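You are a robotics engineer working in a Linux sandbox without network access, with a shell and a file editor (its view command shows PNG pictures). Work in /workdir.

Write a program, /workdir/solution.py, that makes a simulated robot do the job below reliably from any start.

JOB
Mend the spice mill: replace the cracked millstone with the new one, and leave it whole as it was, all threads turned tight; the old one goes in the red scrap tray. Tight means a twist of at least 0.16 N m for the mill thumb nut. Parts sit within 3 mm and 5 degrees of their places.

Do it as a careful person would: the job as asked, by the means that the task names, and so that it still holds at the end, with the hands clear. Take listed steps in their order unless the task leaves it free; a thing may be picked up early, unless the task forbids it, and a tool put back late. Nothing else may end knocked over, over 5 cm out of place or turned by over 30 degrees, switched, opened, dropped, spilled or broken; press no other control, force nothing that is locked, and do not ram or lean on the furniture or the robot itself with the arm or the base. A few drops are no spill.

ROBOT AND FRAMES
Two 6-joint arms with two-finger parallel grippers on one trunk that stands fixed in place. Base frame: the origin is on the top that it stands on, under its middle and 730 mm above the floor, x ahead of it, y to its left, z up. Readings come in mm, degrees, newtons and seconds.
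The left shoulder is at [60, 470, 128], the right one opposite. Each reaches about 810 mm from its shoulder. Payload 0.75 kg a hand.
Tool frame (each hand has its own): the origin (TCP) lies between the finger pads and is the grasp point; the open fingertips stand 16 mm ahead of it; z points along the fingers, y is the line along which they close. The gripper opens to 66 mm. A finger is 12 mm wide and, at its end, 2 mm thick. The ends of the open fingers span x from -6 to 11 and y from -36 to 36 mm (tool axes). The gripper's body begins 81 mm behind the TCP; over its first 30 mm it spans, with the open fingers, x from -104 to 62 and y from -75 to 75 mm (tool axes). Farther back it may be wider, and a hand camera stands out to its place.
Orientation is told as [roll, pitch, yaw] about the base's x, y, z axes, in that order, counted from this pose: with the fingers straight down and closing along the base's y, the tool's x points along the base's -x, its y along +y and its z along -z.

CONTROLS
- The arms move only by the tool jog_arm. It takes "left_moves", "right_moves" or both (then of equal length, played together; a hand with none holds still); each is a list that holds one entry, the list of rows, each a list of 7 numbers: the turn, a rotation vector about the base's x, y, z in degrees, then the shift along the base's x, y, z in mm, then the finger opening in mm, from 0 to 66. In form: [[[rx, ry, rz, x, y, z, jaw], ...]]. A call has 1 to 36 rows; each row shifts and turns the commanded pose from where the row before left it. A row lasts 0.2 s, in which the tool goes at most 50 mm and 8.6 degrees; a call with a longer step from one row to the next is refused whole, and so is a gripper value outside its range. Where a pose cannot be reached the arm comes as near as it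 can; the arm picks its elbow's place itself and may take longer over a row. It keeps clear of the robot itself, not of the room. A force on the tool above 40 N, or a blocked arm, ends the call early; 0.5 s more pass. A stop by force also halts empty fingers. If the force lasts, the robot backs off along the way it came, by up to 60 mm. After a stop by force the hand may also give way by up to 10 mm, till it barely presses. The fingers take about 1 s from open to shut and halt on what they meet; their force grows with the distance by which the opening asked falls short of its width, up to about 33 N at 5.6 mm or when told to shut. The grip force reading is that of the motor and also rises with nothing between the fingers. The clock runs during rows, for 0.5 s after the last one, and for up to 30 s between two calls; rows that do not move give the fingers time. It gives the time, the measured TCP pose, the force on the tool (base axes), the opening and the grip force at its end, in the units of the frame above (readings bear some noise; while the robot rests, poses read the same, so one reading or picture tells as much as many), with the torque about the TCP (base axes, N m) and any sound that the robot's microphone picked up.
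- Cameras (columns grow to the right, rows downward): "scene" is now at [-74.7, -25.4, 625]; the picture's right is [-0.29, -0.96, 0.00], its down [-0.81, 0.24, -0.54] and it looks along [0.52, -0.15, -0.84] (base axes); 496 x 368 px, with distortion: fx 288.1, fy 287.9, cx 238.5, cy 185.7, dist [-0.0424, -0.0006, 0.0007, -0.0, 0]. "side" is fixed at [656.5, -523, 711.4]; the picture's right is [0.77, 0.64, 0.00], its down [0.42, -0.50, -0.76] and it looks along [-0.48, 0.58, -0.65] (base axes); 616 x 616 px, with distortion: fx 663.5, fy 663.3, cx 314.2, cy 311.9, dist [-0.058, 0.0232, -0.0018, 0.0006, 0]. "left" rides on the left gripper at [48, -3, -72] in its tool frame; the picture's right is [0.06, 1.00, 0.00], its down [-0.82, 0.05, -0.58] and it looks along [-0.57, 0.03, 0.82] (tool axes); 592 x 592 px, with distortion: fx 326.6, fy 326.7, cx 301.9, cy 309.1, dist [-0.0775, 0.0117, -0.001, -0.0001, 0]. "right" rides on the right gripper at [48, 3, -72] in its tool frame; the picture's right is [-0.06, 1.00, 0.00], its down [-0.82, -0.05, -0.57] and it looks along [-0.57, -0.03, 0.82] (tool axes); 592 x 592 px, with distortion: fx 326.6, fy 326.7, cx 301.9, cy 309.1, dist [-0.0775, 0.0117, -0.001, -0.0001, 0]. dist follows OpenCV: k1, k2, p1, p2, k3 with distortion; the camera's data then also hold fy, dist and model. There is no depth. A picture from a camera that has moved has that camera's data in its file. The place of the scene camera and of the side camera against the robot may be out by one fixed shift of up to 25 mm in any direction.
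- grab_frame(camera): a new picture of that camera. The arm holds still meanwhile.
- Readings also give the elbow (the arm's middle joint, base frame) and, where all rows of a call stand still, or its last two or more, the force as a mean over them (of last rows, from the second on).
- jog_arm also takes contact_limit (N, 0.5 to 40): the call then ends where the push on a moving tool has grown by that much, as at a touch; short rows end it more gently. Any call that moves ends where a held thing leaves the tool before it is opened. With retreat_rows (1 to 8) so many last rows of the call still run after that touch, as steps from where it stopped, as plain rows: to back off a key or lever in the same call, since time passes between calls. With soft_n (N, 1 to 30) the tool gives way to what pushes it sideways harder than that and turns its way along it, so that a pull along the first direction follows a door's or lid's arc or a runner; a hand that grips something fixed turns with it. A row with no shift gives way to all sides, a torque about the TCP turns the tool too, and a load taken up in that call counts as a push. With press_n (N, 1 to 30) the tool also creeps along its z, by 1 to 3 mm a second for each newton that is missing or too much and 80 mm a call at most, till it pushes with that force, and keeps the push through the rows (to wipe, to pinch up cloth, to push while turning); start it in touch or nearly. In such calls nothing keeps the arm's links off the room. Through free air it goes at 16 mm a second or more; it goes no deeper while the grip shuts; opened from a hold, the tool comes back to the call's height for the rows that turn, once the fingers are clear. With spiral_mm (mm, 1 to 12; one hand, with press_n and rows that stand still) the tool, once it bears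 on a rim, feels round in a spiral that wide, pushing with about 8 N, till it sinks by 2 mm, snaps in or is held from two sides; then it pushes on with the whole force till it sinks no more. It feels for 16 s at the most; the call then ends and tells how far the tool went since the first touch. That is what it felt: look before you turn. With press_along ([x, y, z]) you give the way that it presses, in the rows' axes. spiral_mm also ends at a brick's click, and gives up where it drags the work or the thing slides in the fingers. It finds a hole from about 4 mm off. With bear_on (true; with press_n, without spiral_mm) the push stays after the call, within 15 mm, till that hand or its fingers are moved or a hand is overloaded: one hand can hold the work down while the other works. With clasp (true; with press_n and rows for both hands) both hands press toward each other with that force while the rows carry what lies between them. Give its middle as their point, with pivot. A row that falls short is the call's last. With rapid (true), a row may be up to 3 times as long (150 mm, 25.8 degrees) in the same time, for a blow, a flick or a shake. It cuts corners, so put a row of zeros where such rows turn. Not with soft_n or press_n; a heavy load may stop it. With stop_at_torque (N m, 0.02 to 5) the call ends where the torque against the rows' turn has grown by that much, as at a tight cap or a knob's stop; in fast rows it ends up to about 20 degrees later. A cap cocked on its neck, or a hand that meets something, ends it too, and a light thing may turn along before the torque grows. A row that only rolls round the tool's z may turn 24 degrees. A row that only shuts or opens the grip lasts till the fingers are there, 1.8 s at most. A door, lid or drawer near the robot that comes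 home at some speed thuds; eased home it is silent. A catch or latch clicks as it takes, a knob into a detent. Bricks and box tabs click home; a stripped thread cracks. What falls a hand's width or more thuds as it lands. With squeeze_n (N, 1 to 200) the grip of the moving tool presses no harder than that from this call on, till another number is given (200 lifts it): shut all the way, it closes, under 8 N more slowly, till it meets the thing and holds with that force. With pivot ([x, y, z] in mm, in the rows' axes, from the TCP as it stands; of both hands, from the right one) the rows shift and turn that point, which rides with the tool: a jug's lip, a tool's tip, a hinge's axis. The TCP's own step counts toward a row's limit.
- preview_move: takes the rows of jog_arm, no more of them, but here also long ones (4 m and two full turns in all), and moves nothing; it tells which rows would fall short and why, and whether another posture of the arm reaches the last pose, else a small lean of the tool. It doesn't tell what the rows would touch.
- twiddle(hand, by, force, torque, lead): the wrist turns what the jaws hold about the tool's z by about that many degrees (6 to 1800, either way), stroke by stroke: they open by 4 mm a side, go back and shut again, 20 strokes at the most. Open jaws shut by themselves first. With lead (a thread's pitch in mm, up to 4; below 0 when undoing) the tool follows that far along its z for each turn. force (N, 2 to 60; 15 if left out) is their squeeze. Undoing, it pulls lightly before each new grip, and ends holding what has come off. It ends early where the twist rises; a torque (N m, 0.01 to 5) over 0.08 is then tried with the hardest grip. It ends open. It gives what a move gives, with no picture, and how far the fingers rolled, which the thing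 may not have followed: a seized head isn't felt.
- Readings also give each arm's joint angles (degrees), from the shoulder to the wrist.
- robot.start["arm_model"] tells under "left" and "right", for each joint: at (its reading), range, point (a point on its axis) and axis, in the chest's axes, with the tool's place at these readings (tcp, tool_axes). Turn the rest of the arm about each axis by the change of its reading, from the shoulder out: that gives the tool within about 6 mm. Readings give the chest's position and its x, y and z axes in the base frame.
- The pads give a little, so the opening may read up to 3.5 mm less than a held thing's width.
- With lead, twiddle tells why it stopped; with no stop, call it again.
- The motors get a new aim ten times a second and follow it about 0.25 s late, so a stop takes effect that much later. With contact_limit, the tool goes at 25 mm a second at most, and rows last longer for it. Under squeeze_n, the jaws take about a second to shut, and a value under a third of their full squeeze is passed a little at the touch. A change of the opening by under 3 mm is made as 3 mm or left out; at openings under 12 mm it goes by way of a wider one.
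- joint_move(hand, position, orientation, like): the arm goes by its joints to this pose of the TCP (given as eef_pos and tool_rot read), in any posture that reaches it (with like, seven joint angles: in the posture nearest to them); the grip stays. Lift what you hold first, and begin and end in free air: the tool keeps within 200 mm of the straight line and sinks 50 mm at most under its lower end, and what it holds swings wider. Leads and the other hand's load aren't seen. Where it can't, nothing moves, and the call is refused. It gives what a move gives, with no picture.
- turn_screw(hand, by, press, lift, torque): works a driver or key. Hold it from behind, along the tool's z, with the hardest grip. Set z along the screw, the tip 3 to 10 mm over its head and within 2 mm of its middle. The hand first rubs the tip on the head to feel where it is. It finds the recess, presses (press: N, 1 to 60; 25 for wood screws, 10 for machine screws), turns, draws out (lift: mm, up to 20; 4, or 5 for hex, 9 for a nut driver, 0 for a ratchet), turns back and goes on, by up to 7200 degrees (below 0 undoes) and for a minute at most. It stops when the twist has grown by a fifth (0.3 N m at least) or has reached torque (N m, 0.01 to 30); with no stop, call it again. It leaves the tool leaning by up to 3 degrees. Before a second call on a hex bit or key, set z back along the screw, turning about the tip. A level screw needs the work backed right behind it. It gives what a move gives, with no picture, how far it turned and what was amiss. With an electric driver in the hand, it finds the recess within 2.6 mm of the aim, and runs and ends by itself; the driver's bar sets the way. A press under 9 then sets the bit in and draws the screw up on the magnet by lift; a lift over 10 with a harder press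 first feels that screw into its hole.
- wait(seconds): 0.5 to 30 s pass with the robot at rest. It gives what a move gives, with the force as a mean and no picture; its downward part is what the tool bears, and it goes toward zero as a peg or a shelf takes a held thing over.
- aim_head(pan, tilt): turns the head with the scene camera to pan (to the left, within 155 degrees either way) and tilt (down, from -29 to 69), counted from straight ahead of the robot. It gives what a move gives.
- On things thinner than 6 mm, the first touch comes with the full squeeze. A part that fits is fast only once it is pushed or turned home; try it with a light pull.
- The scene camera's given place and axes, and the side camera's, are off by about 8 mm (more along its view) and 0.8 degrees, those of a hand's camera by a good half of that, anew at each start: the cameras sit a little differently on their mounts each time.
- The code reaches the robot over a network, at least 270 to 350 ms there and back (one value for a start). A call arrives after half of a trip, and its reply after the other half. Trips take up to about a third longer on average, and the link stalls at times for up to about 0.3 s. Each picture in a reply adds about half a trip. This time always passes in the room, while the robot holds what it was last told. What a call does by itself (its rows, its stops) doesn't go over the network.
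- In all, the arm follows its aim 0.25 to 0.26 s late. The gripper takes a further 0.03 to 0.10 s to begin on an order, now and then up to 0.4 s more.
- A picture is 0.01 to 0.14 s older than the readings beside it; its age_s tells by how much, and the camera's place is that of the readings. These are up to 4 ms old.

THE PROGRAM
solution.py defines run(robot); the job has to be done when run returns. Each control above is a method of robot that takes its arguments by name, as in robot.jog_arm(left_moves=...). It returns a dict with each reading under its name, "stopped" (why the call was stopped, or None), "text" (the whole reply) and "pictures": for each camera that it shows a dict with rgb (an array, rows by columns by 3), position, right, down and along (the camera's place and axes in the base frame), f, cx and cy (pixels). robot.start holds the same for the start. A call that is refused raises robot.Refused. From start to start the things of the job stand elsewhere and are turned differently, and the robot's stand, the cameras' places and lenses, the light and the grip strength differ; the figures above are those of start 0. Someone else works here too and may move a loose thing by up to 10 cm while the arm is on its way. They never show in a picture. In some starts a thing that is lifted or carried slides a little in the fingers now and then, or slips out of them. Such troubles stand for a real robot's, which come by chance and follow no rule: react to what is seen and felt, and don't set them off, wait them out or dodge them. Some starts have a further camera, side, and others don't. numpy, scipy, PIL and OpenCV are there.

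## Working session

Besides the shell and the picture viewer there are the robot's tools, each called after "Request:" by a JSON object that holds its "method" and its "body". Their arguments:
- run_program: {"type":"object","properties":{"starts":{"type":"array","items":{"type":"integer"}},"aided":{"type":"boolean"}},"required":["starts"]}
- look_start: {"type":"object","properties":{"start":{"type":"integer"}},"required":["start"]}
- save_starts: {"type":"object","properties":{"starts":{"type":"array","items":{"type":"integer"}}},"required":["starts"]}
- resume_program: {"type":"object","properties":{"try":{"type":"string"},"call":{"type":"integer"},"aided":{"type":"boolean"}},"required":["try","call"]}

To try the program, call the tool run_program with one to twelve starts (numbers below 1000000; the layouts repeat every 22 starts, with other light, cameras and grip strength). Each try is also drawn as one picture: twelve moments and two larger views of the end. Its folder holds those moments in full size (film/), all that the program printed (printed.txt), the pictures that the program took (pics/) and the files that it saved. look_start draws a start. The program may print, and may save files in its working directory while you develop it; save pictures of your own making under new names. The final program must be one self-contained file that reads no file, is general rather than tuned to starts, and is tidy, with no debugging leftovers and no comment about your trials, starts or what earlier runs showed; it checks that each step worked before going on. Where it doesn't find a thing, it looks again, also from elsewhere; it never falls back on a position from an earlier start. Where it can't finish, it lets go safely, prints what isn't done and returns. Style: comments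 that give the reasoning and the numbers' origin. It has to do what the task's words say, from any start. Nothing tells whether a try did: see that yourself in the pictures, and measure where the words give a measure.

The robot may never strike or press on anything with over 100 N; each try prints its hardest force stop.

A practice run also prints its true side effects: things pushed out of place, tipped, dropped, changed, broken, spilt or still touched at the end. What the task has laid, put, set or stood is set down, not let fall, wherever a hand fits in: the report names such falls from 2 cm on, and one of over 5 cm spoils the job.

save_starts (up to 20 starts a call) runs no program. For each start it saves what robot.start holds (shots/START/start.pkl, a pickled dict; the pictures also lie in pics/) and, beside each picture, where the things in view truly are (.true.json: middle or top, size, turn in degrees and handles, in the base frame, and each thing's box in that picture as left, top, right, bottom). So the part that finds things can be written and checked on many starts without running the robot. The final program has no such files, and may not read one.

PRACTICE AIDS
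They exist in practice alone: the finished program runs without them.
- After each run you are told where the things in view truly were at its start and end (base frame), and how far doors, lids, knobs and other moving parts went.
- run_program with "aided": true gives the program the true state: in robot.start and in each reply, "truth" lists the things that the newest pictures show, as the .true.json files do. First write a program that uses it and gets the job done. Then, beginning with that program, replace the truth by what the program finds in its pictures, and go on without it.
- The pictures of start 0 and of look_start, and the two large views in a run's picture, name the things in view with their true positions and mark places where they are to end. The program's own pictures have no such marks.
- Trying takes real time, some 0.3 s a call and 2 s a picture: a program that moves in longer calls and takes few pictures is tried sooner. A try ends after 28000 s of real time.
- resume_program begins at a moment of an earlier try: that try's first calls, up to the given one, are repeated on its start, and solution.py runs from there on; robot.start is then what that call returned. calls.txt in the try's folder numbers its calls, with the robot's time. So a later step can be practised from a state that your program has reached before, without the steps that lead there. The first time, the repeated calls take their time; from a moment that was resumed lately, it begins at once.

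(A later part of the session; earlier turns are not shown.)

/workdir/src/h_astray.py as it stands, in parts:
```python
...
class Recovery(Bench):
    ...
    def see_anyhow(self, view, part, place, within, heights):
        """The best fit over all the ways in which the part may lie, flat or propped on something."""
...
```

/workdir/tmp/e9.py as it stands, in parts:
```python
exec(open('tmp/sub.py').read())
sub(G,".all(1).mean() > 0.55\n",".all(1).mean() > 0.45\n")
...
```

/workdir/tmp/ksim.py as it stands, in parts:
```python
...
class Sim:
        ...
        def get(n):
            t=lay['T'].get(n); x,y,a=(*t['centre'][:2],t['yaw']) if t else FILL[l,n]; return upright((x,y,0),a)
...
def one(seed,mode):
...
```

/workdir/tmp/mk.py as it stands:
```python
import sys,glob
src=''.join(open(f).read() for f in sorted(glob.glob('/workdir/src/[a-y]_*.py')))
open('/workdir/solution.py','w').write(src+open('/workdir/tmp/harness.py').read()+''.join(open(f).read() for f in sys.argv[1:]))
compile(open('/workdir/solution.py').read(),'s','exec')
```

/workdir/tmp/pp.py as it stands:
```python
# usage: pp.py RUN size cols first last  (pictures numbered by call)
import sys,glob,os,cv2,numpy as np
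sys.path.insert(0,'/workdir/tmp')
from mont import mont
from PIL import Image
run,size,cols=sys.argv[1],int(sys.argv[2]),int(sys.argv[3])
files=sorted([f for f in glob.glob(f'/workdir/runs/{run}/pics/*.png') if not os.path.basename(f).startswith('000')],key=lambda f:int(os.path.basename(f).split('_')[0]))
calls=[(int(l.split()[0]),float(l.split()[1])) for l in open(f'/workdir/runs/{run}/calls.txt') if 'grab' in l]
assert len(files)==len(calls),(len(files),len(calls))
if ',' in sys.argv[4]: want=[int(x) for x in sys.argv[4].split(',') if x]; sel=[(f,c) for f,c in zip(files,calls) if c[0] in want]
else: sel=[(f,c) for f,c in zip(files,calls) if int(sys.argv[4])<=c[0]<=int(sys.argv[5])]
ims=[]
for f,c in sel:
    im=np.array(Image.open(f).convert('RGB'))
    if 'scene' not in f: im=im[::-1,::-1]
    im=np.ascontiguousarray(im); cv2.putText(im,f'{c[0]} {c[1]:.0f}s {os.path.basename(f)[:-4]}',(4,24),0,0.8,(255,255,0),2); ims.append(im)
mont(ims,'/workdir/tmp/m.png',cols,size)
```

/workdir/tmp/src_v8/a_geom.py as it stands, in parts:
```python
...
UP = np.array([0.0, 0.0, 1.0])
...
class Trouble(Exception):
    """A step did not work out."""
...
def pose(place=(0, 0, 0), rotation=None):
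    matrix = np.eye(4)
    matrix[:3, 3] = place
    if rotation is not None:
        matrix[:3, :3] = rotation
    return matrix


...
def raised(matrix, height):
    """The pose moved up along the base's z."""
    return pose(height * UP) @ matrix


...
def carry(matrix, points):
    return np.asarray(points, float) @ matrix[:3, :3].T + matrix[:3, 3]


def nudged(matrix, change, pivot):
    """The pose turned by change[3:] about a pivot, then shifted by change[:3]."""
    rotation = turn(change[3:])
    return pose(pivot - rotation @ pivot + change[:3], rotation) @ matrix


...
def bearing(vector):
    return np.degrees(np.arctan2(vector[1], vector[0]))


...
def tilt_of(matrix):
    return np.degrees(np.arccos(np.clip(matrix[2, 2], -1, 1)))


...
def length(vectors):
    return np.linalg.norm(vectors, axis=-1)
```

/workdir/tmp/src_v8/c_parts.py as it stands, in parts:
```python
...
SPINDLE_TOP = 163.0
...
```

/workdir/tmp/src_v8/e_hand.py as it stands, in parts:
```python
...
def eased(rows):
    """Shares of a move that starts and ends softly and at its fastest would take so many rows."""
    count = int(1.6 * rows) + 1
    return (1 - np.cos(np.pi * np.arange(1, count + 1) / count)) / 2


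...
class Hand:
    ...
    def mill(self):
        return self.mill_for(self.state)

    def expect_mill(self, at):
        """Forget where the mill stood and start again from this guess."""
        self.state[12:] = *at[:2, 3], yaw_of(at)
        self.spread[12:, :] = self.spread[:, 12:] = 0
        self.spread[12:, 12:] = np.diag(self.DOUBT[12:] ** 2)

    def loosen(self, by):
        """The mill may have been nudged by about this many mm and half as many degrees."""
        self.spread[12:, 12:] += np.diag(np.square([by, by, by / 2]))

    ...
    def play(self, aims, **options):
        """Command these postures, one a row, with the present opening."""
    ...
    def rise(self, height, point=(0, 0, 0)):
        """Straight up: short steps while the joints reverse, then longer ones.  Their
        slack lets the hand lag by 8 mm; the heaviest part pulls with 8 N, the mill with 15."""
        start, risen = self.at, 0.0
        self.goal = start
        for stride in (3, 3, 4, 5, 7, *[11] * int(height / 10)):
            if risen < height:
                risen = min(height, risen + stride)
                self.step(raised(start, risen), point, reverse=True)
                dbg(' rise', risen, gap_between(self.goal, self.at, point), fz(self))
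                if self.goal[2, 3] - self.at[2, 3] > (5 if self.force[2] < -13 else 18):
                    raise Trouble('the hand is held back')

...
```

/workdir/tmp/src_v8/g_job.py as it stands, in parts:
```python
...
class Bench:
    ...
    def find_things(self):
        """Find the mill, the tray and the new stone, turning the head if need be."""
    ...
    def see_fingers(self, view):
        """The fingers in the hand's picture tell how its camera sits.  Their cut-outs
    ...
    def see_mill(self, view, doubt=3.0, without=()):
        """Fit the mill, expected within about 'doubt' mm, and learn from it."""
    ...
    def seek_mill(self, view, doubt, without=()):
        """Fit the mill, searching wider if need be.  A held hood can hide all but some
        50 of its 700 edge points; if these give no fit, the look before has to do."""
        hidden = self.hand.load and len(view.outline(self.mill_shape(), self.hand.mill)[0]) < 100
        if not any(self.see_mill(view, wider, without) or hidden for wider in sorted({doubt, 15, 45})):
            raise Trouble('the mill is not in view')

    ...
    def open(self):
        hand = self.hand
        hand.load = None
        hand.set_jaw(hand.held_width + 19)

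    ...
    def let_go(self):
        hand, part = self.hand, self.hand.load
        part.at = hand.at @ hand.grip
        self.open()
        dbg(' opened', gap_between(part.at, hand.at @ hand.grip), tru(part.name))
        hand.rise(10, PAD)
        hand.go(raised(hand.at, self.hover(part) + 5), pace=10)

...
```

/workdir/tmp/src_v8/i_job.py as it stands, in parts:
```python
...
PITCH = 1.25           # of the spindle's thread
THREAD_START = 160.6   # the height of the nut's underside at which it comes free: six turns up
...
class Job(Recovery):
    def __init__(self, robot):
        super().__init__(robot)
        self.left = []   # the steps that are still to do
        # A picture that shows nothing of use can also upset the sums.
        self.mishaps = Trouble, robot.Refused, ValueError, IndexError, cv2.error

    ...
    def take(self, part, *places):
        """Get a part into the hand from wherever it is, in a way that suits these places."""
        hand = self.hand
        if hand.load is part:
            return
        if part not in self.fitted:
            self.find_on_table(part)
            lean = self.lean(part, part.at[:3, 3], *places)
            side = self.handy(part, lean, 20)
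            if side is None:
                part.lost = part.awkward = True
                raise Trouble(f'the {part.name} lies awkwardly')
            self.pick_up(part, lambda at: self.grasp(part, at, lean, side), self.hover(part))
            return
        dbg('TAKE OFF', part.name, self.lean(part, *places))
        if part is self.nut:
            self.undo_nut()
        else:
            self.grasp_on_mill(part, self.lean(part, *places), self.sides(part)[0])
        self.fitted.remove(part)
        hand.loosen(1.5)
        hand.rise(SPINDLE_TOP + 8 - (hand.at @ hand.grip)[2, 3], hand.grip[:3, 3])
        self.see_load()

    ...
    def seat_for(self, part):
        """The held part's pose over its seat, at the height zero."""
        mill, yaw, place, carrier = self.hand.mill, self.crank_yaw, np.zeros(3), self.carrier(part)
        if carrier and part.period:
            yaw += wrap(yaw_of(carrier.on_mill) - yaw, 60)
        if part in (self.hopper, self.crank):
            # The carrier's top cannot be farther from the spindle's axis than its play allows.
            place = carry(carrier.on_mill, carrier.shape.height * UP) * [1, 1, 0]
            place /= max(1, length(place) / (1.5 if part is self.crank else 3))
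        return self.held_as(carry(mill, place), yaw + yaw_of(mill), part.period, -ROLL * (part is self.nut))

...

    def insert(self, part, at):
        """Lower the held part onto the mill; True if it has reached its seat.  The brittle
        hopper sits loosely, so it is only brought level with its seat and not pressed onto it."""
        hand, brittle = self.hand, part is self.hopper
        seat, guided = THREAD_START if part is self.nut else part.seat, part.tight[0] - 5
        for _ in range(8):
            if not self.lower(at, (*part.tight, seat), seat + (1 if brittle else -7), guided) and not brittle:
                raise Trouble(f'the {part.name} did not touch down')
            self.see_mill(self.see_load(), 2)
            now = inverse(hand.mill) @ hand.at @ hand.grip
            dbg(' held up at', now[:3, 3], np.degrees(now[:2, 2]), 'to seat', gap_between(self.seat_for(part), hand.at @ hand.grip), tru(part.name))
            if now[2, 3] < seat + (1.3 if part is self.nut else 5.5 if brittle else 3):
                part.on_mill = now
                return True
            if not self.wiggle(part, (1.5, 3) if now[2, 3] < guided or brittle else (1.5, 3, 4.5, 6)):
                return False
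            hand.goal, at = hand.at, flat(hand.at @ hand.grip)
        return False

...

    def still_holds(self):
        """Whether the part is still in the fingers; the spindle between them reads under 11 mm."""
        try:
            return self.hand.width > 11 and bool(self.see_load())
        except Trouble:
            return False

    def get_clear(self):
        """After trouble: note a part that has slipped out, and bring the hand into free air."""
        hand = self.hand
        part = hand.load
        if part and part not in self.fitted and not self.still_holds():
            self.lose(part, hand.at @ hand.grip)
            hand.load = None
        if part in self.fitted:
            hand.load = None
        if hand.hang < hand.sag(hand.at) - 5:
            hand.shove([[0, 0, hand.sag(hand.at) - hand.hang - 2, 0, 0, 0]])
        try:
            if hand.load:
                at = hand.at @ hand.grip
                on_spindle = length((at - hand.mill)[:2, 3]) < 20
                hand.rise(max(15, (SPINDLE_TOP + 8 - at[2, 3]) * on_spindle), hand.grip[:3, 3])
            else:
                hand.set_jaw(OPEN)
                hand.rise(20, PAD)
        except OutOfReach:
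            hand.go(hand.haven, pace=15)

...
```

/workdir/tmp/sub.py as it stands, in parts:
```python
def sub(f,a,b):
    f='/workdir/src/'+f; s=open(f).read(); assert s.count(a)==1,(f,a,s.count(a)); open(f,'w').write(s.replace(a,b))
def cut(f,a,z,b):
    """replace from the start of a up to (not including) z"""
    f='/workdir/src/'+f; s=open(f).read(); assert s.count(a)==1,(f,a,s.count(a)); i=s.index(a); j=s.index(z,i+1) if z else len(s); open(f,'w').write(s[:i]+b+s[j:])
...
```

View /workdir/tmp/m1.png

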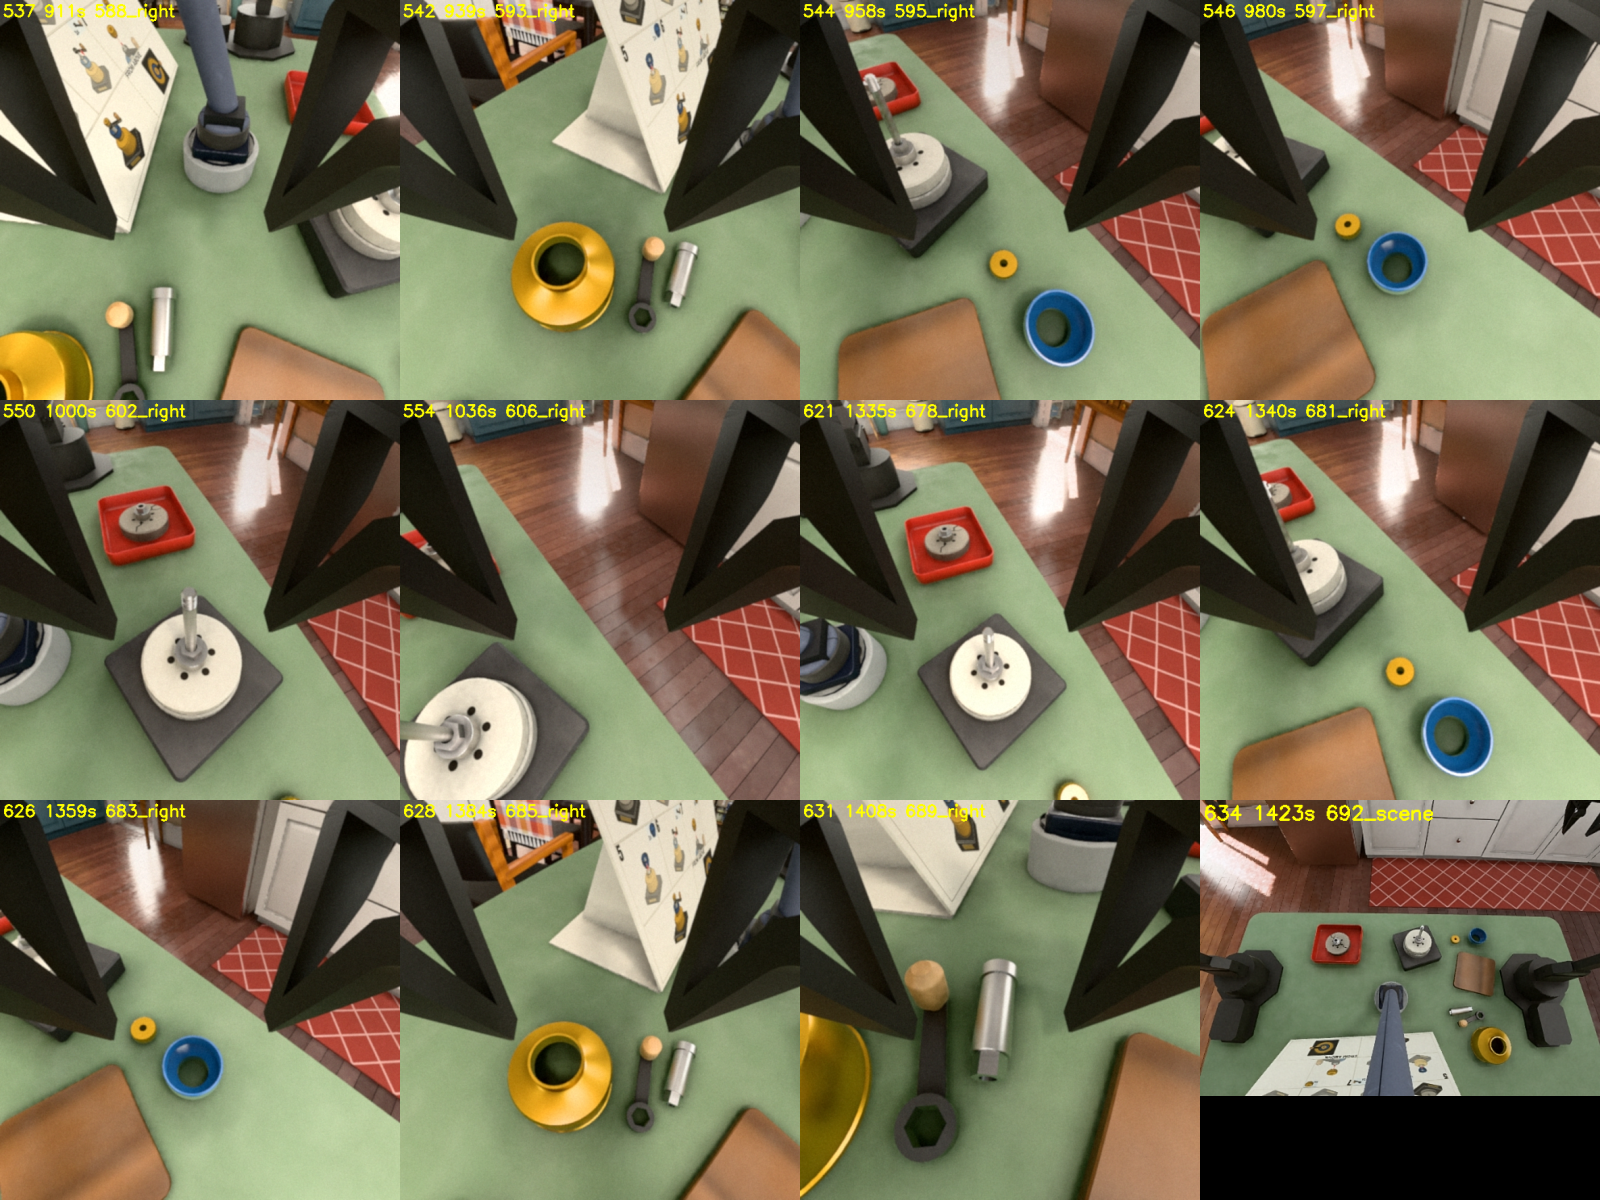

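View /workdir/tmp/m.png

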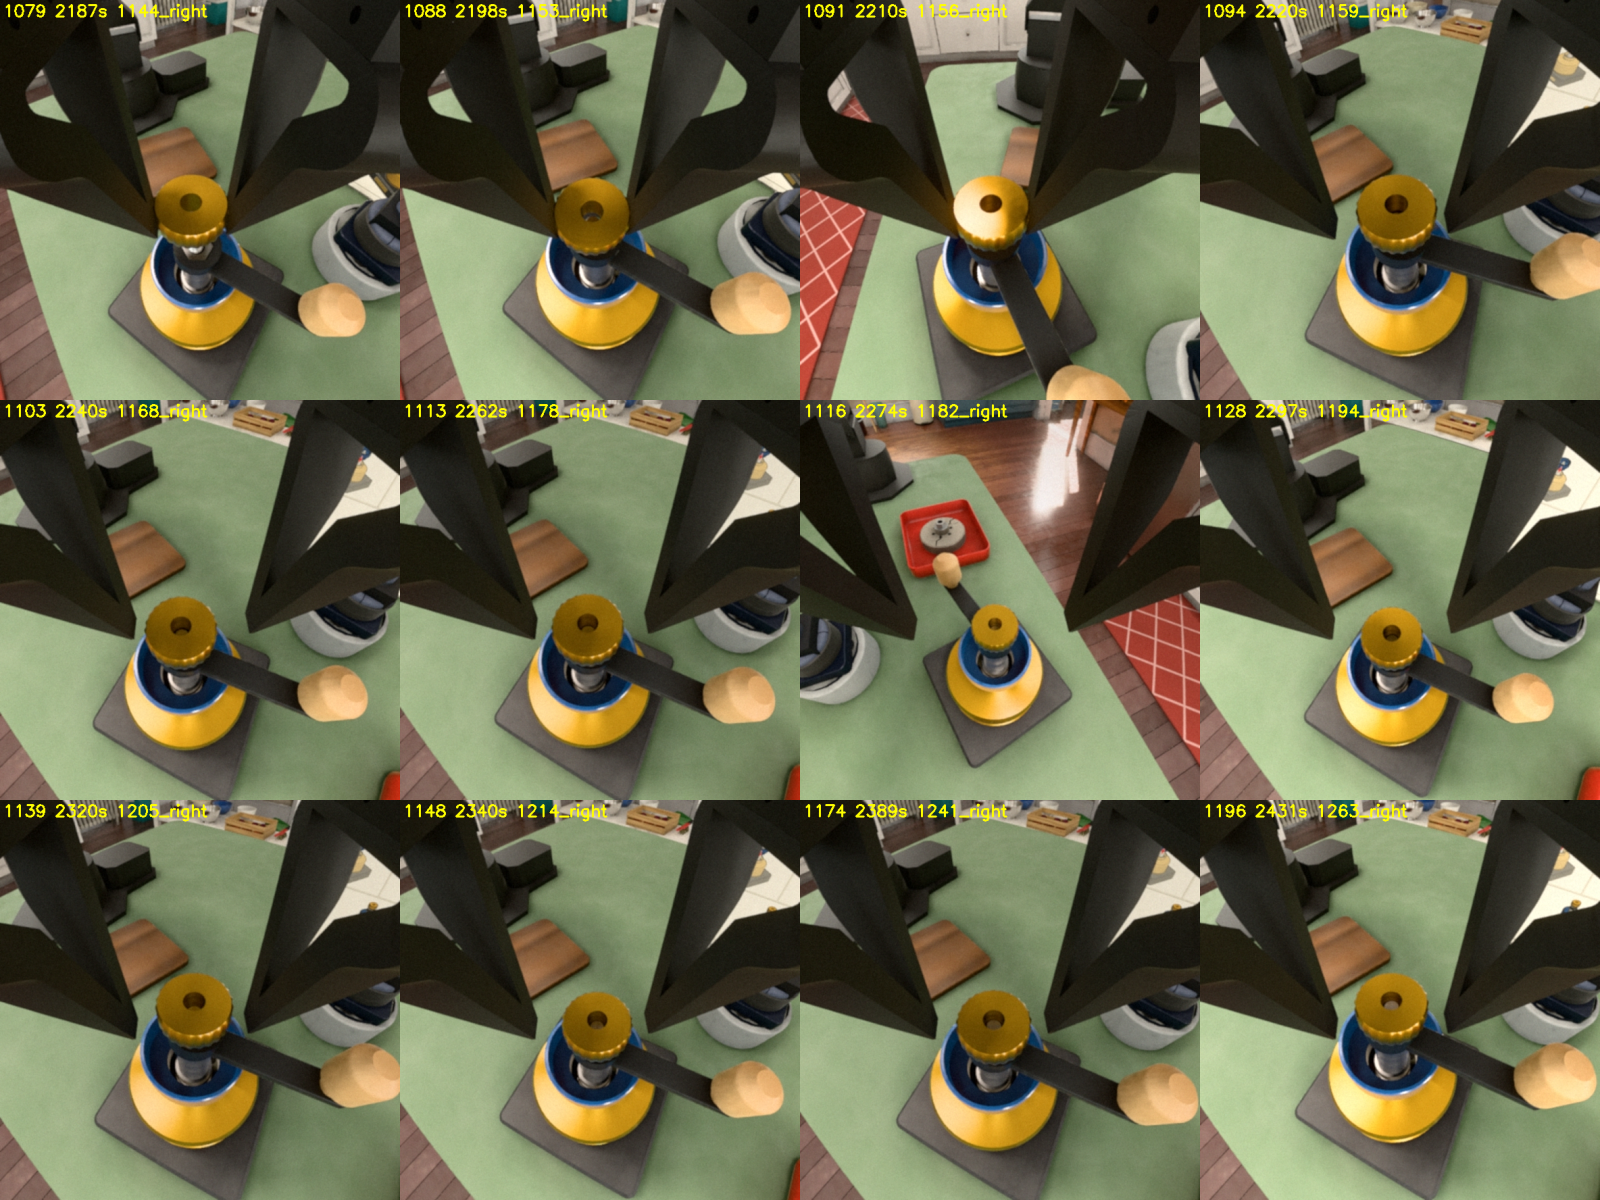

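```bash
cd /workdir; cat tmp/sub.py; sed -n 20,34p src/a_geom.py; python3 - <<'E'
exec(open('tmp/sub.py').read())
sub(E,"""                    raise Trouble('the hand is held back')""","""                    raise HeldBack('the hand is held back')""")
sub(I,"""        self.left = []   # the steps that are still to do
""","""        self.left = []       # the steps that are still to do
        self.nut_aims = []   # a shift of the aim for each time that the nut has landed cocked
""")
sub(I,"""        if part in (self.hopper, self.crank):
            # The carrier's top""","""        if part is self.nut:
            place = sum(self.nut_aims, place)
        if part in (self.hopper, self.crank):
            # The carrier's top""")
sub(I,"""    def insert(self, part, at):
""","""    def check_nut_square(self, now):
        \"\"\"A nut that meets the spindle off its middle swings in the fingers, about their tips 5 mm above
        its mouth.  Cocked, or in a leaning hand, it seldom takes the thread and can be turned out of the
        grip.  So it is set down, taken squarely anew, and aimed the way that its mouth was pushed.\"\"\"
        # A square landing measures under 3 degrees, a cocked one over 5.
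        if (tilt_of(now) > 4.2 or tilt_of(self.hand.at) < 172) and len(self.nut_aims) < 4:
            self.nut_aims.append(now[:3, 2] * [-5, -5, 0])
            self.nut.lost = self.nut.awkward = True
            raise Trouble('the nut has landed cocked')

    def insert(self, part, at):
""")
sub(I,"""            if now[2, 3] < seat + (1.3 if""","""            if part is self.nut:
                self.check_nut_square(now)
            if now[2, 3] < seat + (1.3 if""")
sub(I,"""    def get_clear(self):
""","""    def lift_clear(self):
        \"\"\"Lift the held part off whatever it is on.  A nut that will not come is
        on its thread after all; it is let go there before it lifts the mill.\"\"\"
        hand, nut, before = self.hand, self.nut, self.hand.aim
        at = hand.at @ hand.grip
        on_spindle = length((at - hand.mill)[:2, 3]) < 20
        try:
            hand.rise(max(15, (SPINDLE_TOP + 8 - at[2, 3]) * on_spindle), hand.grip[:3, 3])
        except HeldBack:
            hand.play([hand.aim + share * (before - hand.aim) for share in eased(3)])
            if not (on_spindle and hand.load is nut):
                raise
            nut.on_mill, nut.lost, nut.awkward = pose((THREAD_START - PITCH) * UP), False, False
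            self.fitted.append(nut)
            self.let_go()

    def get_clear(self):
""")
sub(I,"""                at = hand.at @ hand.grip
                on_spindle = length((at - hand.mill)[:2, 3]) < 20
                hand.rise(max(15, (SPINDLE_TOP + 8 - at[2, 3]) * on_spindle), hand.grip[:3, 3])
            else:""","""                self.lift_clear()
            else:""")
E
grep -l "held back" runs/02*/out.txt; grep -h " pull " runs/02[5-8]*/out.txt | awk '{print $NF}' | sort | uniq -c
```

```text
def sub(f,a,b):
    f='/workdir/src/'+f; s=open(f).read(); assert s.count(a)==1,(f,a,s.count(a)); open(f,'w').write(s.replace(a,b))
def cut(f,a,z,b):
    """replace from the start of a up to (not including) z"""
    f='/workdir/src/'+f; s=open(f).read(); assert s.count(a)==1,(f,a,s.count(a)); i=s.index(a); j=s.index(z,i+1) if z else len(s); open(f,'w').write(s[:i]+b+s[j:])
A,B,C,D,E,F,G,H,I='a_geom.py b_shape.py c_parts.py d_view.py e_hand.py f_scene.py g_job.py h_astray.py i_job.py'.split()
# --------------------------------------------------------------------------

UP = np.array([0.0, 0.0, 1.0])
FINGERS_DOWN = np.diag([-1.0, 1.0, -1.0])   # the tool at roll = pitch = yaw = 0


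class Trouble(Exception):
    """A step did not work out."""


class OutOfReach(Trouble):
    """The arm would meet a stop or the robot's own body."""


def turn(vector):
runs/021_start15/out.txt
     24 -2]
     12 -3]
      1 -4]
```

```bash
cd /workdir; python3 - <<'E'
exec(open('tmp/sub.py').read())
sub(A,'''class OutOfReach(Trouble):''','''class HeldBack(Trouble):
    """The hand does not follow its command upwards."""


class OutOfReach(Trouble):''')
E
python3 tmp/mk.py; python3 tmp/names.py; cat tmp/dev.py | head -20
cat > tmp/knut.py <<'E'
# exercises the nut's failure branches in the kinematic stand-in
import ksim, sys
from ksim import *
kind=sys.argv[1]; count={}
load=Job.see_load
def see_load(j):
    S=ksim.S; v=load(j); h=j.hand
    if h.load is j.nut and j.crank in j.fitted and j.new_stone in j.fitted and length((S.at[j.nut]-S.mill)[:2,3])<5 and S.at[j.nut][2,3]<162:
        n=count[S]=count.get(S,0)+1
        if kind=='cocked' and not S.threaded and len(j.nut_aims)<2 or kind=='always' and not S.threaded:
            h.grip=nudged(h.grip,np.r_[0,0,0,0,7,0],h.grip[:3,3])
        if kind=='stuck' and S.threaded and not getattr(S,'done',0):
            S.done=1; S.nut-=1.5; h.grip=pose([0,0,-3])@h.grip
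    return v
Job.see_load=see_load
place=Sim.place
def place2(s,h):
    place(s,h)
    if s.held[h] and s.held[h][0] is s.j.nut and s.threaded:
        up=(s.act[h]@s.held[h][1])[2,3]-s.nut
        if up>2.5: s.act[h]=raised(s.act[h],2.5-up)
Sim.place=place2
for seed in map(int,sys.argv[2].split(',')): one(seed,'none')
E
cd tmp; (python3 knut.py cocked 1,4; python3 knut.py always 2) > k_a.txt 2>&1 & cd /workdir/tmp; python3 knut.py stuck 1,4,9; wait; cat k_a.txt
```

```text
undefined set()
attrs set()
unused set()
import sys, glob, pickle, time
sys.path.insert(0,'/workdir/tmp')
from mont import mont
for _f in sorted(glob.glob('/workdir/src/[a-y]_*.py')): exec(compile(open(_f).read(),_f,'exec'))
np.set_printoptions(suppress=True,precision=2,linewidth=190)
def load(run):
    L=pickle.load(open(f'/workdir/runs/{run}/log.pkl','rb'))
    for n,k,o in L:
        for p in o.get('pictures',{}).values():
            if p['rgb'].ndim<3: p['rgb']=cv2.imdecode(p['rgb'],cv2.IMREAD_UNCHANGED)
    return L
def frames(run,cam=None):
    L=load(run); out=[]; last=None
    for i,(n,k,o) in enumerate(L):
        if 'left_eef_pos' in o: last=o
        if n=='grab_frame' and (cam is None or k['camera']==cam): out.append(dict(i=i,cam=k['camera'],pic=o['pictures'][k['camera']],read=last,truth={t['name']:t for t in o.get('truth',[])}))
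    return out
def overlay(v,items,zoom=2,crop=None,rot=True):
    im=cv2.resize(v.rgb,None,fx=zoom,fy=zoom,interpolation=cv2.INTER_CUBIC); allp=[]
    for it in items:
1 L1 ok 1422s   ['nut has not taken thread', 'The thumb nut is tightened to 0.27 N m.']
4 L4 ok 1464s   ['nut has not taken thread', 'The thumb nut is tightened to 0.27 N m.']
9 L9 ok 1466s   ['nut has not taken thread', 'The thumb nut is tightened to 0.27 N m.']
1 L1 ok 1621s   ['nut has landed cocked x2', 'The thumb nut is tightened to 0.27 N m.']
4 L4 ok 1683s   ['nut has landed cocked x2', 'The thumb nut is tightened to 0.26 N m.']
2 L2 ok 1964s   ['nut has landed cocked x4', 'The thumb nut is tightened to 0.26 N m.']
```

Request:
{"method": "save_starts", "body": {"starts": [60,65,66]}}

```text
shots/60: start.pkl, pics/000_scene.true.json, pics/000_right.true.json, pics/000_left.true.json, pics/000_side.true.json
shots/65: start.pkl, pics/000_scene.true.json, pics/000_right.true.json, pics/000_left.true.json, pics/000_side.true.json
shots/66: start.pkl, pics/000_scene.true.json, pics/000_right.true.json, pics/000_left.true.json, pics/000_side.true.json
```

```bash
cd /workdir; python3 tmp/pp.py 029_start60 330 6 253 426; sed -n 96,205p src/d_view.py
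```

```text
        weight = np.sqrt(np.clip((strength - 2.5) / 11.5, 0, 1))
        return np.where(strength > 0, np.take_along_axis(exact, best, 1), 0), weight

    def ridge_maps(self, slack):
        """Edge strength for eight directions, each edge widened by 'slack' pixels."""
        if slack not in self.ridges:
            soft = cv2.GaussianBlur(self.tone, (0, 0), 1.0)
            dx, dy = cv2.Sobel(soft, -1, 1, 0) / 8, cv2.Sobel(soft, -1, 0, 1) / 8
            slopes = np.array([length(dx * np.float32(c) + dy * np.float32(s))
                               for c, s, _ in (heading(22.5 * k) for k in range(8))])
            clear = np.sqrt(np.clip((slopes - 1.5) / 9, 0, 1)) * (slopes / (slopes.max(0) + 1e-6)) ** 8
            brush = cv2.getStructuringElement(cv2.MORPH_ELLIPSE, (2 * slack + 1,) * 2)
            self.ridges[slack] = np.array([cv2.blur(cv2.dilate(layer, brush), (slack + 1 | 1,) * 2)
                                           for layer in clear])
        return self.ridges[slack]

    def sweep(self, shape, guess, shifts, blinds=(), slack=2, keep=4):
        """Coarse search: the best few distinct poses among the guess's shifts."""
        points, tangents = self.outline(shape, guess, blinds)
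        if len(points) < 10:
            return [(0.0, guess)]
        points, tangents = (part[::len(points) // 250 + 1] for part in (points, tangents))
        normals = self.across(points, tangents, guess)[1]
        layer = np.round(np.degrees(np.arctan2(normals[:, 1], normals[:, 0])) / 22.5).astype(int) % 8
        pixels = np.round(self.project(carry(guess, points) + shifts[:, None])).astype(int)
        inside = self.holds(pixels)
        pixels = np.clip(pixels, 0, self.size - 1)
        scores = (self.ridge_maps(slack)[layer, pixels[..., 1], pixels[..., 0]] * inside).mean(1)
        found = []
        for _ in range(keep):
            best = scores.argmax()
            if scores[best] <= 0:
                break
            found.append((scores[best], pose(shifts[best]) @ guess))
            scores[abs(pixels[:, ::10] - pixels[best, ::10]).max(-1).mean(1) < 2 * slack + 1] = 0
        return found or [(0.0, guess)]

    def refine(self, shape, start, prior, doubt, blinds=(), reaches=(7, 4, 2.5)):
        """Pull the shape's edges onto the picture's.  'doubt' gives the standard
        deviations of the prior pose: three shifts, three turns about its middle."""
        at, stiffness = start, np.diag(1 / np.asarray(doubt, float) ** 2)
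        middle = shape.height / 2 * UP
        for stage, reach in enumerate(reaches):
            if stage != 1:
                points, tangents = self.outline(shape, at, blinds)
            if len(points) < 10:
                return Fit(start)
            anchors, normals = self.across(points, tangents, at)
            offsets, weights = self.steps_across(anchors, normals, reach)
            rows = np.arange(len(points))
            for width in reach * np.array([0.6, 0.45, 0.33, 0.27]):
                world, pivot = carry(at, points), carry(at, middle)
                pixels = self.project(world)
                gaps = offsets - ((pixels - anchors) * normals).sum(1)[:, None]
                belief = weights * np.exp(-0.5 * (gaps / width) ** 2)
                choice = belief.argmax(1)
                gap, belief = gaps[rows, choice], belief[rows, choice]
                moves = [np.broadcast_to(axis, world.shape) for axis in np.eye(3)]
                moves += [np.cross(np.radians(axis), world - pivot) for axis in np.eye(3)]
                slopes = np.column_stack([((self.project(world + 0.05 * move) - pixels) * normals).sum(1) / 0.05
                                          for move in moves])
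                # Neighbouring points share their errors, so each counts as if good to 1.5 px.
                weighted = slopes.T * belief / 1.5 ** 2
                strayed = np.r_[pivot - carry(prior, middle), turn_vector(at @ inverse(prior))]
                firmness = weighted @ slopes + stiffness
                at = nudged(at, np.linalg.solve(firmness, weighted @ gap - stiffness @ strayed), pivot)
        support = np.mean((abs(gap) < 1.0) & (belief > 0.15))
        penalty = 0.5 * strayed @ stiffness @ strayed
        return Fit(at, support, len(points), (belief.sum() - penalty) / (len(points) + 10), np.linalg.inv(firmness))

    def starts(self, shape, guesses, within, blinds, tries):
        """The likeliest poses up to 'within' mm sideways of these guesses."""
        # Steps of about three pixels, coarser (with wider edges) for a wide search.
        pixel = length(carry(guesses[0], shape.height / 2 * UP) - self.at[:3, 3]) / self.focal[0]
        slack = int(np.clip(within / pixel / 25, 2, 5))
        ticks = np.arange(0, within + 1e-6, 1.4 * slack * pixel)
        ticks = np.r_[-ticks[:0:-1], ticks]
        shifts = np.array([(x, y, 0) for x in ticks for y in ticks])
        starts = [start for guess in guesses
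                  for start in self.sweep(shape, guess, shifts, blinds, slack, min(tries, 5))]
        return [at for _, at in sorted(starts, key=lambda start: -start[0])[:tries]]

    def find(self, shape, prior, doubt, within, yaws=(0,), blinds=(), tries=3):
        """Search sideways and over some yaws, then refine."""
        starts = self.starts(shape, [prior @ upright((0, 0, 0), yaw) for yaw in yaws], within, blinds, tries)
        return max((self.refine(shape, start, prior, doubt, blinds) for start in starts), key=lambda fit: fit.score)

    def settle(self, shape, fit, prior, doubt, pivot, blinds=()):
        """Rings look much alike when a part is tilted and shifted together, so a fit
        can stick there.  Jog it about a point of the part for as long as that helps."""
        for size in (1.0, 1.0, 0.5, 0.5):
            point, before = carry(fit.at, pivot), fit
            sight = (point - self.at[:3, 3]) / length(point - self.at[:3, 3])
            jogs = np.array([[*(4 * sight), 0, 0, 0], [0, 0, 0, *(5 * self.at[:3, 0])],
                             [0, 0, 0, *(5 * np.cross(self.at[:3, 0], UP))]])
            fit = max([fit] + [self.refine(shape, nudged(fit.at, size * jog, point), prior, doubt, blinds, (10, 5, 2.5))
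                               for jog in (*jogs, *-jogs)], key=lambda other: other.score)
            if fit.score < before.score + 0.01 and fit.support > 0.6:
                break
        return fit
```

View /workdir/tmp/m.png

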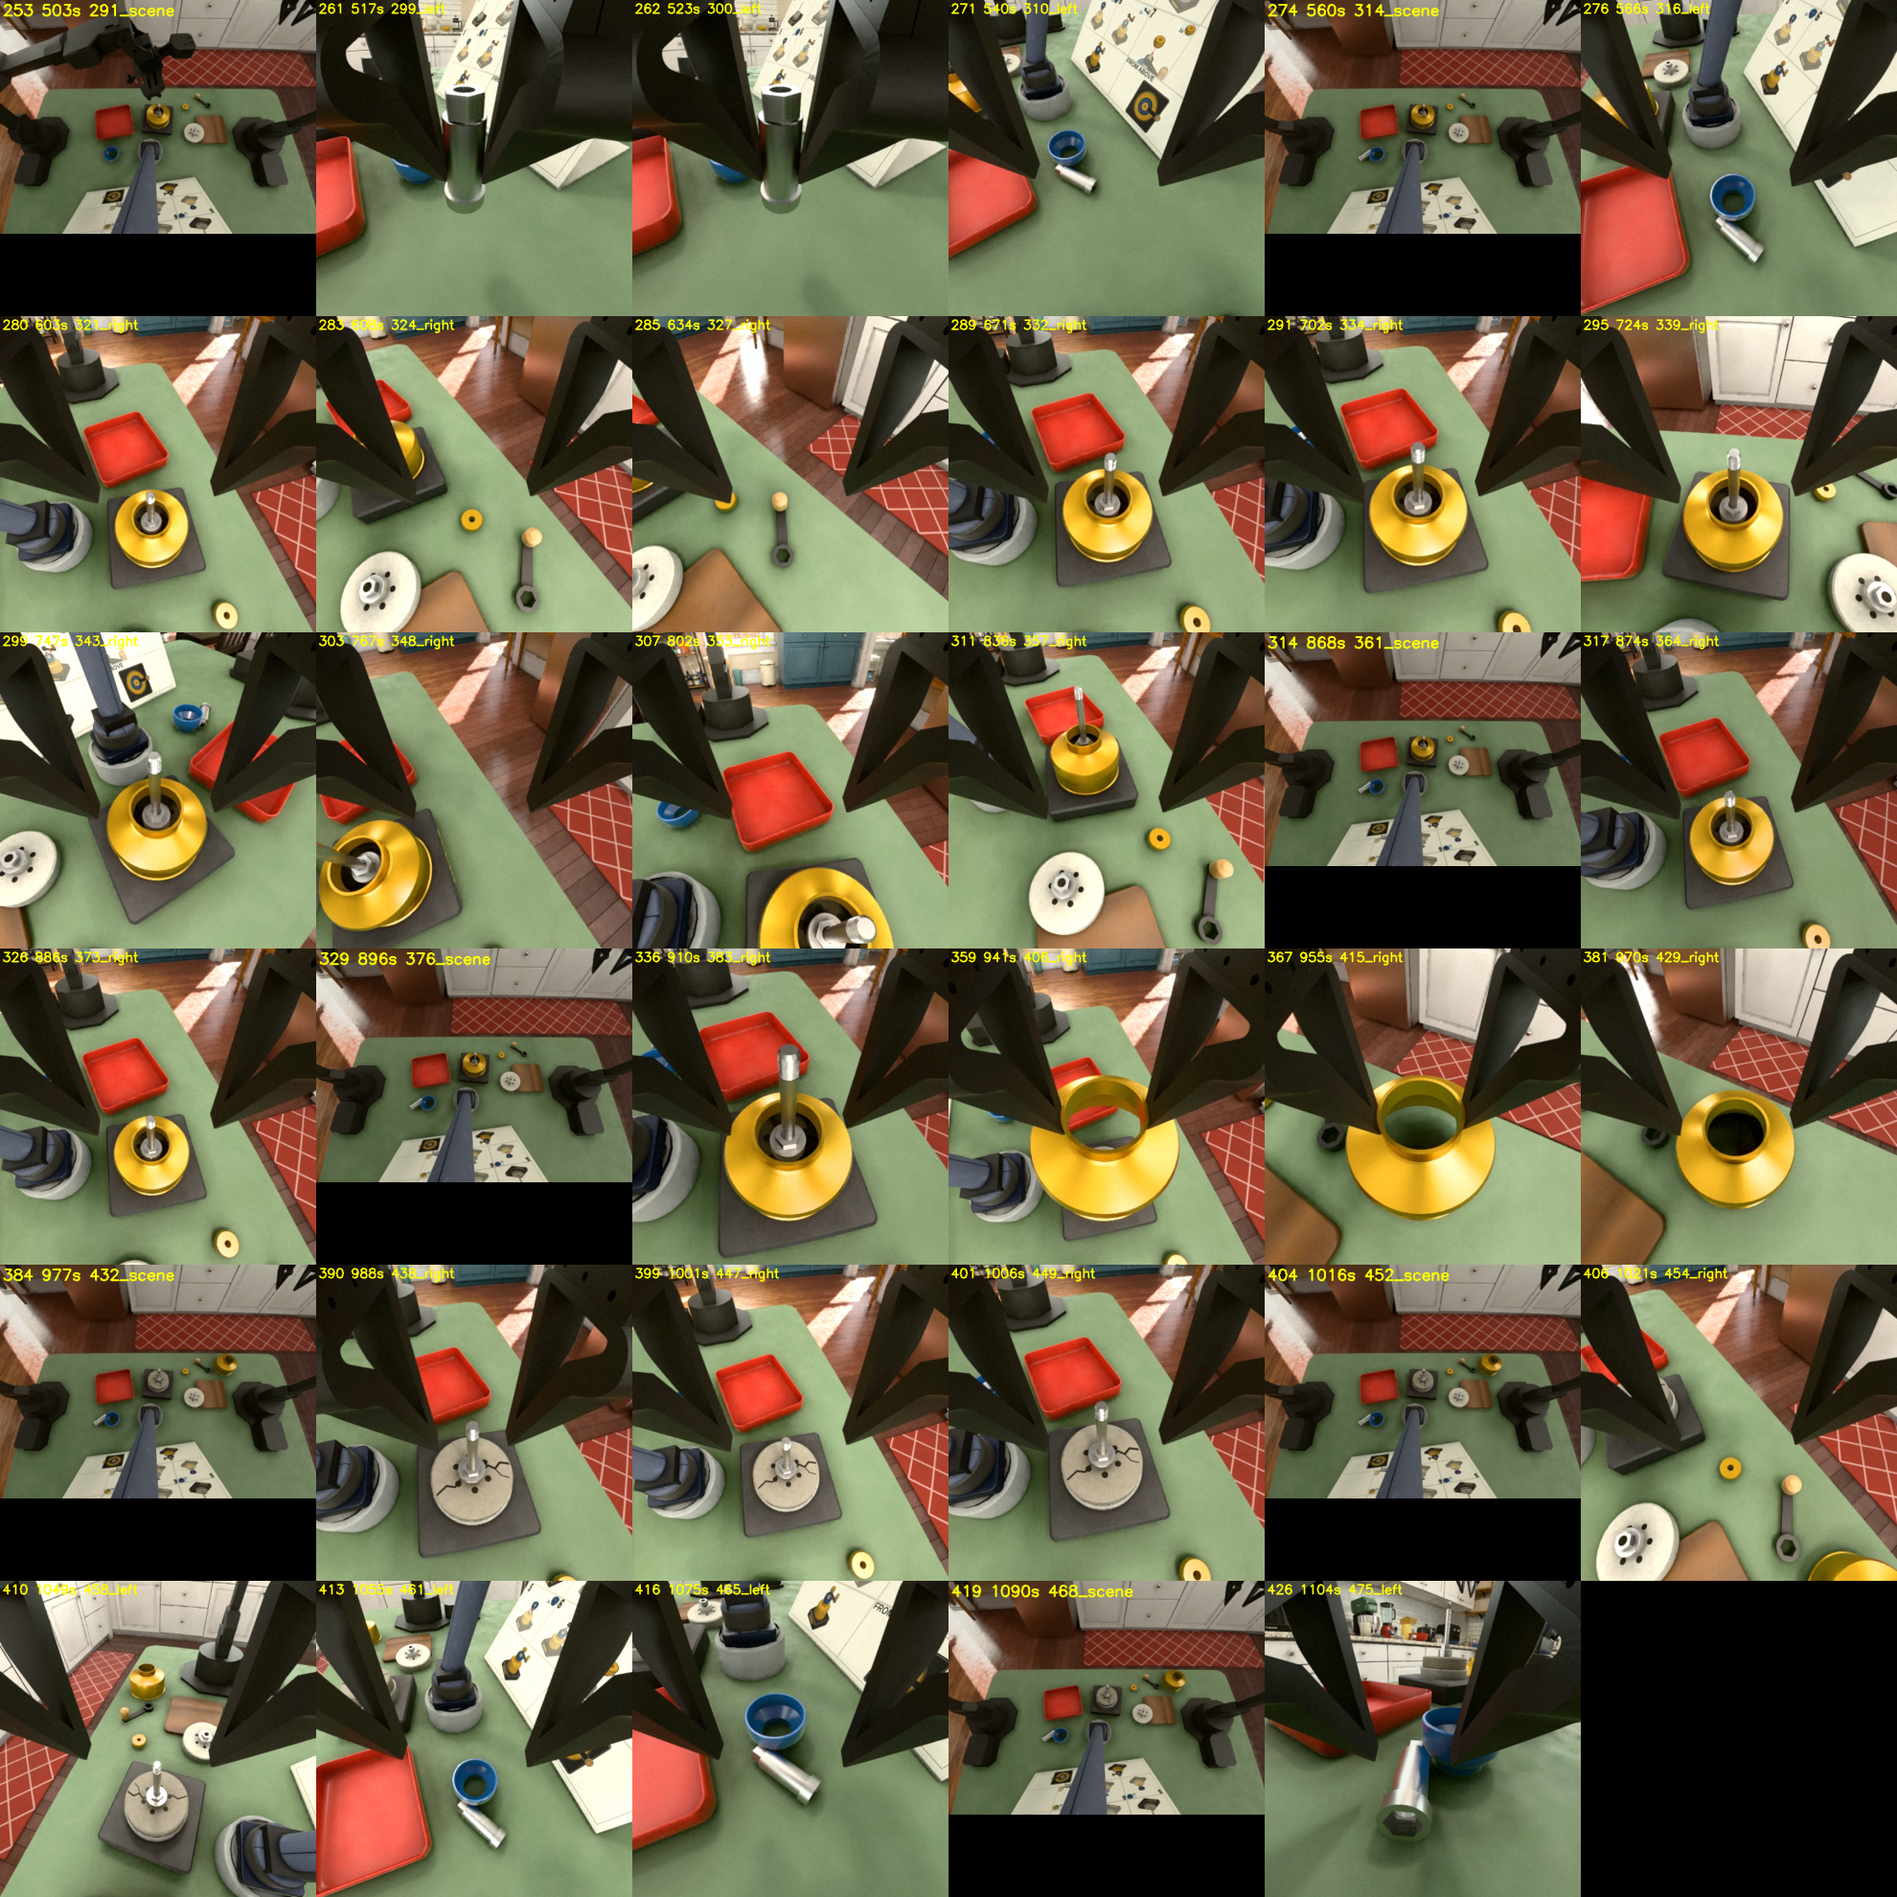

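```bash
cd /workdir; python3 - <<'E'
exec(open('tmp/sub.py').read())
cut(I,"    def still_holds(self):","    def lift_clear",'''    def still_holds(self):
        """Whether the part is still in the fingers.  Where it has dropped back onto the mill, they have
        shut on the spindle, which reads under 11 mm, or on the sleeve, not half as wide as the hood."""
        try:
            return self.hand.width > max(11, self.hand.load.width / 2) and bool(self.see_load())
        except Trouble:
            return False

''')
E
cat > tmp/rp.py <<'E'
# replay of recorded pictures of a clean run
import os; os.environ['OMP_NUM_THREADS']=os.environ['OPENBLAS_NUM_THREADS']='1'
from dev import *
import dev, json
from PIL import Image
VERB=[True]
def dbg(*a):
    if VERB[0]: print(*[round(float(x),2) if isinstance(x,(float,np.floating)) else x for x in a])
dev.dbg=dbg; dev.tru=lambda n:''; dev.fz=lambda h:''
class R:
    class Refused(Exception): pass
    def __init__(s,st):
        s.start=pickle.load(open(f'/workdir/shots/{st}/start.pkl','rb')); run=f'/workdir/runs/029_start{st}'
        files=sorted([f for f in glob.glob(run+'/pics/*.png') if not os.path.basename(f).startswith('000')],key=lambda f:int(os.path.basename(f).split('_')[0]))
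        s.f=dict(zip([int(l.split()[0]) for l in open(run+'/calls.txt') if 'grab' in l],files)); s.n=None
    def grab_frame(s,camera):
        f=s.f[s.n]; assert camera in f,(f,camera); p=json.load(open(f[:-3]+'json')); p['rgb']=np.array(Image.open(f).convert('RGB')); return {'pictures':{camera:p}}
    def aim_head(s,**k): pass
def look(j,n,w=66):
    j.robot.n=n; j.hand.width=w; return j.hand.look()
def setup(st,scene,side,train):
    r=R(st); j=Job(r); j.rest=lambda h:None; r.n=scene; j.find_things(); j.hand=h=j.hands[side]; h.expect_mill(j.mill)
    for n,w,d in zip(train,(30,50,66,66),(15,5,5,3)):
        v=look(j,n,w); j.see_fingers(v); j.seek_mill(v,d,[j.crank])
    h.trained=True; j.shift=(h.mill-j.mill)[:3,3]*[1,1,0]; return j
E
cat > tmp/rp66.py <<'E'
from rp import *
j=setup(66,8,1,(10,12,14,16)); h=j.hand
j.fitted=[j.new_stone]; h.loosen(4); v=look(j,504); j.see_mill(v); v=look(j,550); j.see_mill(v)
for p in j.parts: p.at=pose([900,0,0])
def centre(v):
    d=v.at[:3,:3]@[0,(0),1]; t=h.at; p=carry(t,[-15,0,170]); return p*[1,1,0]
for n in (537,542,628):
    v=look(j,n); c=centre(v); t=time.time(); print('==',n,c)
    f=j.see_anyhow(v,j.sleeve,c,120,(2,) if n==537 else (2,20)); print(f and (f.at[:3,3],tilt_of(f.at),bearing(f.at[:3,2])),time.time()-t)
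pickle.dump((h.state,h.spread,f and f.at),open('rp66.pkl','wb'))
E
cd tmp; time python3 rp66.py
```

```text
scene [168.85 -81.04 -22.23] 0.76 [178.52 183.84 -15.79] 0.97 [ 112.16 -313.15  -11.88] 0.83
 fingers [-2.14 -1.48  1.37  0.3   0.46  0.01] 0.96
 mill [ 16.73 -11.47  -2.27  -2.59  -1.98   2.28] 0.74 693 
 fingers [ 0.13  0.02 -0.22  0.17 -0.01  0.03] 1.0
 mill [ 0.21 -0.39 -0.36 -0.12  0.26 -0.04] 0.77 669 
 fingers [-0.03 -0.05 -0.08 -0.06 -0.02 -0.06] 0.97
 mill [ 0.16 -0.23  0.19  0.12  0.03  0.08] 0.75 669 
 fingers [-0.02 -0.01 -0.11 -0.02  0.05 -0.01] 0.94
 mill [-0.11 -0.15 -0.23 -0.06 -0.06 -0.05] 0.77 652 
 mill [ 0.04 -0.09  0.72  0.05  0.1  -0.01] 0.58 677 
 mill [-0.43 -1.35 -0.52  0.78 -0.26 -0.08] 0.6 663 
== 537 [ -11.51 -162.14    0.  ]
 anyhow drive sleeve [ -30.85 -216.18   -1.8 ] 87.4 0.63 0.43 195 
 anyhow drive sleeve [ -26.22 -215.54    1.46] 90.84 0.53 0.34 141 
 anyhow drive sleeve [ -33.13 -216.6    -1.35] 86.53 0.59 0.38 202 
 anyhow drive sleeve [ -29.96 -236.82    7.04] 6.6 0.48 0.27 195 
None 8.754154443740845
== 542 [-106.61 -271.29    0.  ]
 anyhow drive sleeve [ -46.63 -282.67   11.42] 4.67 0.56 0.39 195 
 anyhow drive sleeve [ -48.45 -276.68    1.47] 7.13 0.6 0.42 195 
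 anyhow drive sleeve [ -45.7  -276.03   -9.11] 7.73 0.58 0.39 196 
 anyhow drive sleeve [ -33.8  -213.69   -8.93] 99.24 0.64 0.44 191 
None 15.399717092514038
== 628 [-104.39 -269.32    0.  ]
 anyhow drive sleeve [ -33.37 -213.15   -9.36] 99.0 0.7 0.47 191 
 anyhow drive sleeve [ -34.81 -218.9     2.21] 89.69 0.59 0.37 189 
 anyhow drive sleeve [ -46.23 -282.75    8.33] 3.24 0.58 0.38 196 
 anyhow drive sleeve [ -32.65 -222.88    9.17] 89.64 0.57 0.37 145 
(array([ -39.52, -182.41,    9.05]), np.float64(98.99629502096518), np.float64(-75.61275619774251)) 14.244926452636719
real	0m49.265s
user	0m48.340s
sys	0m0.756s
```

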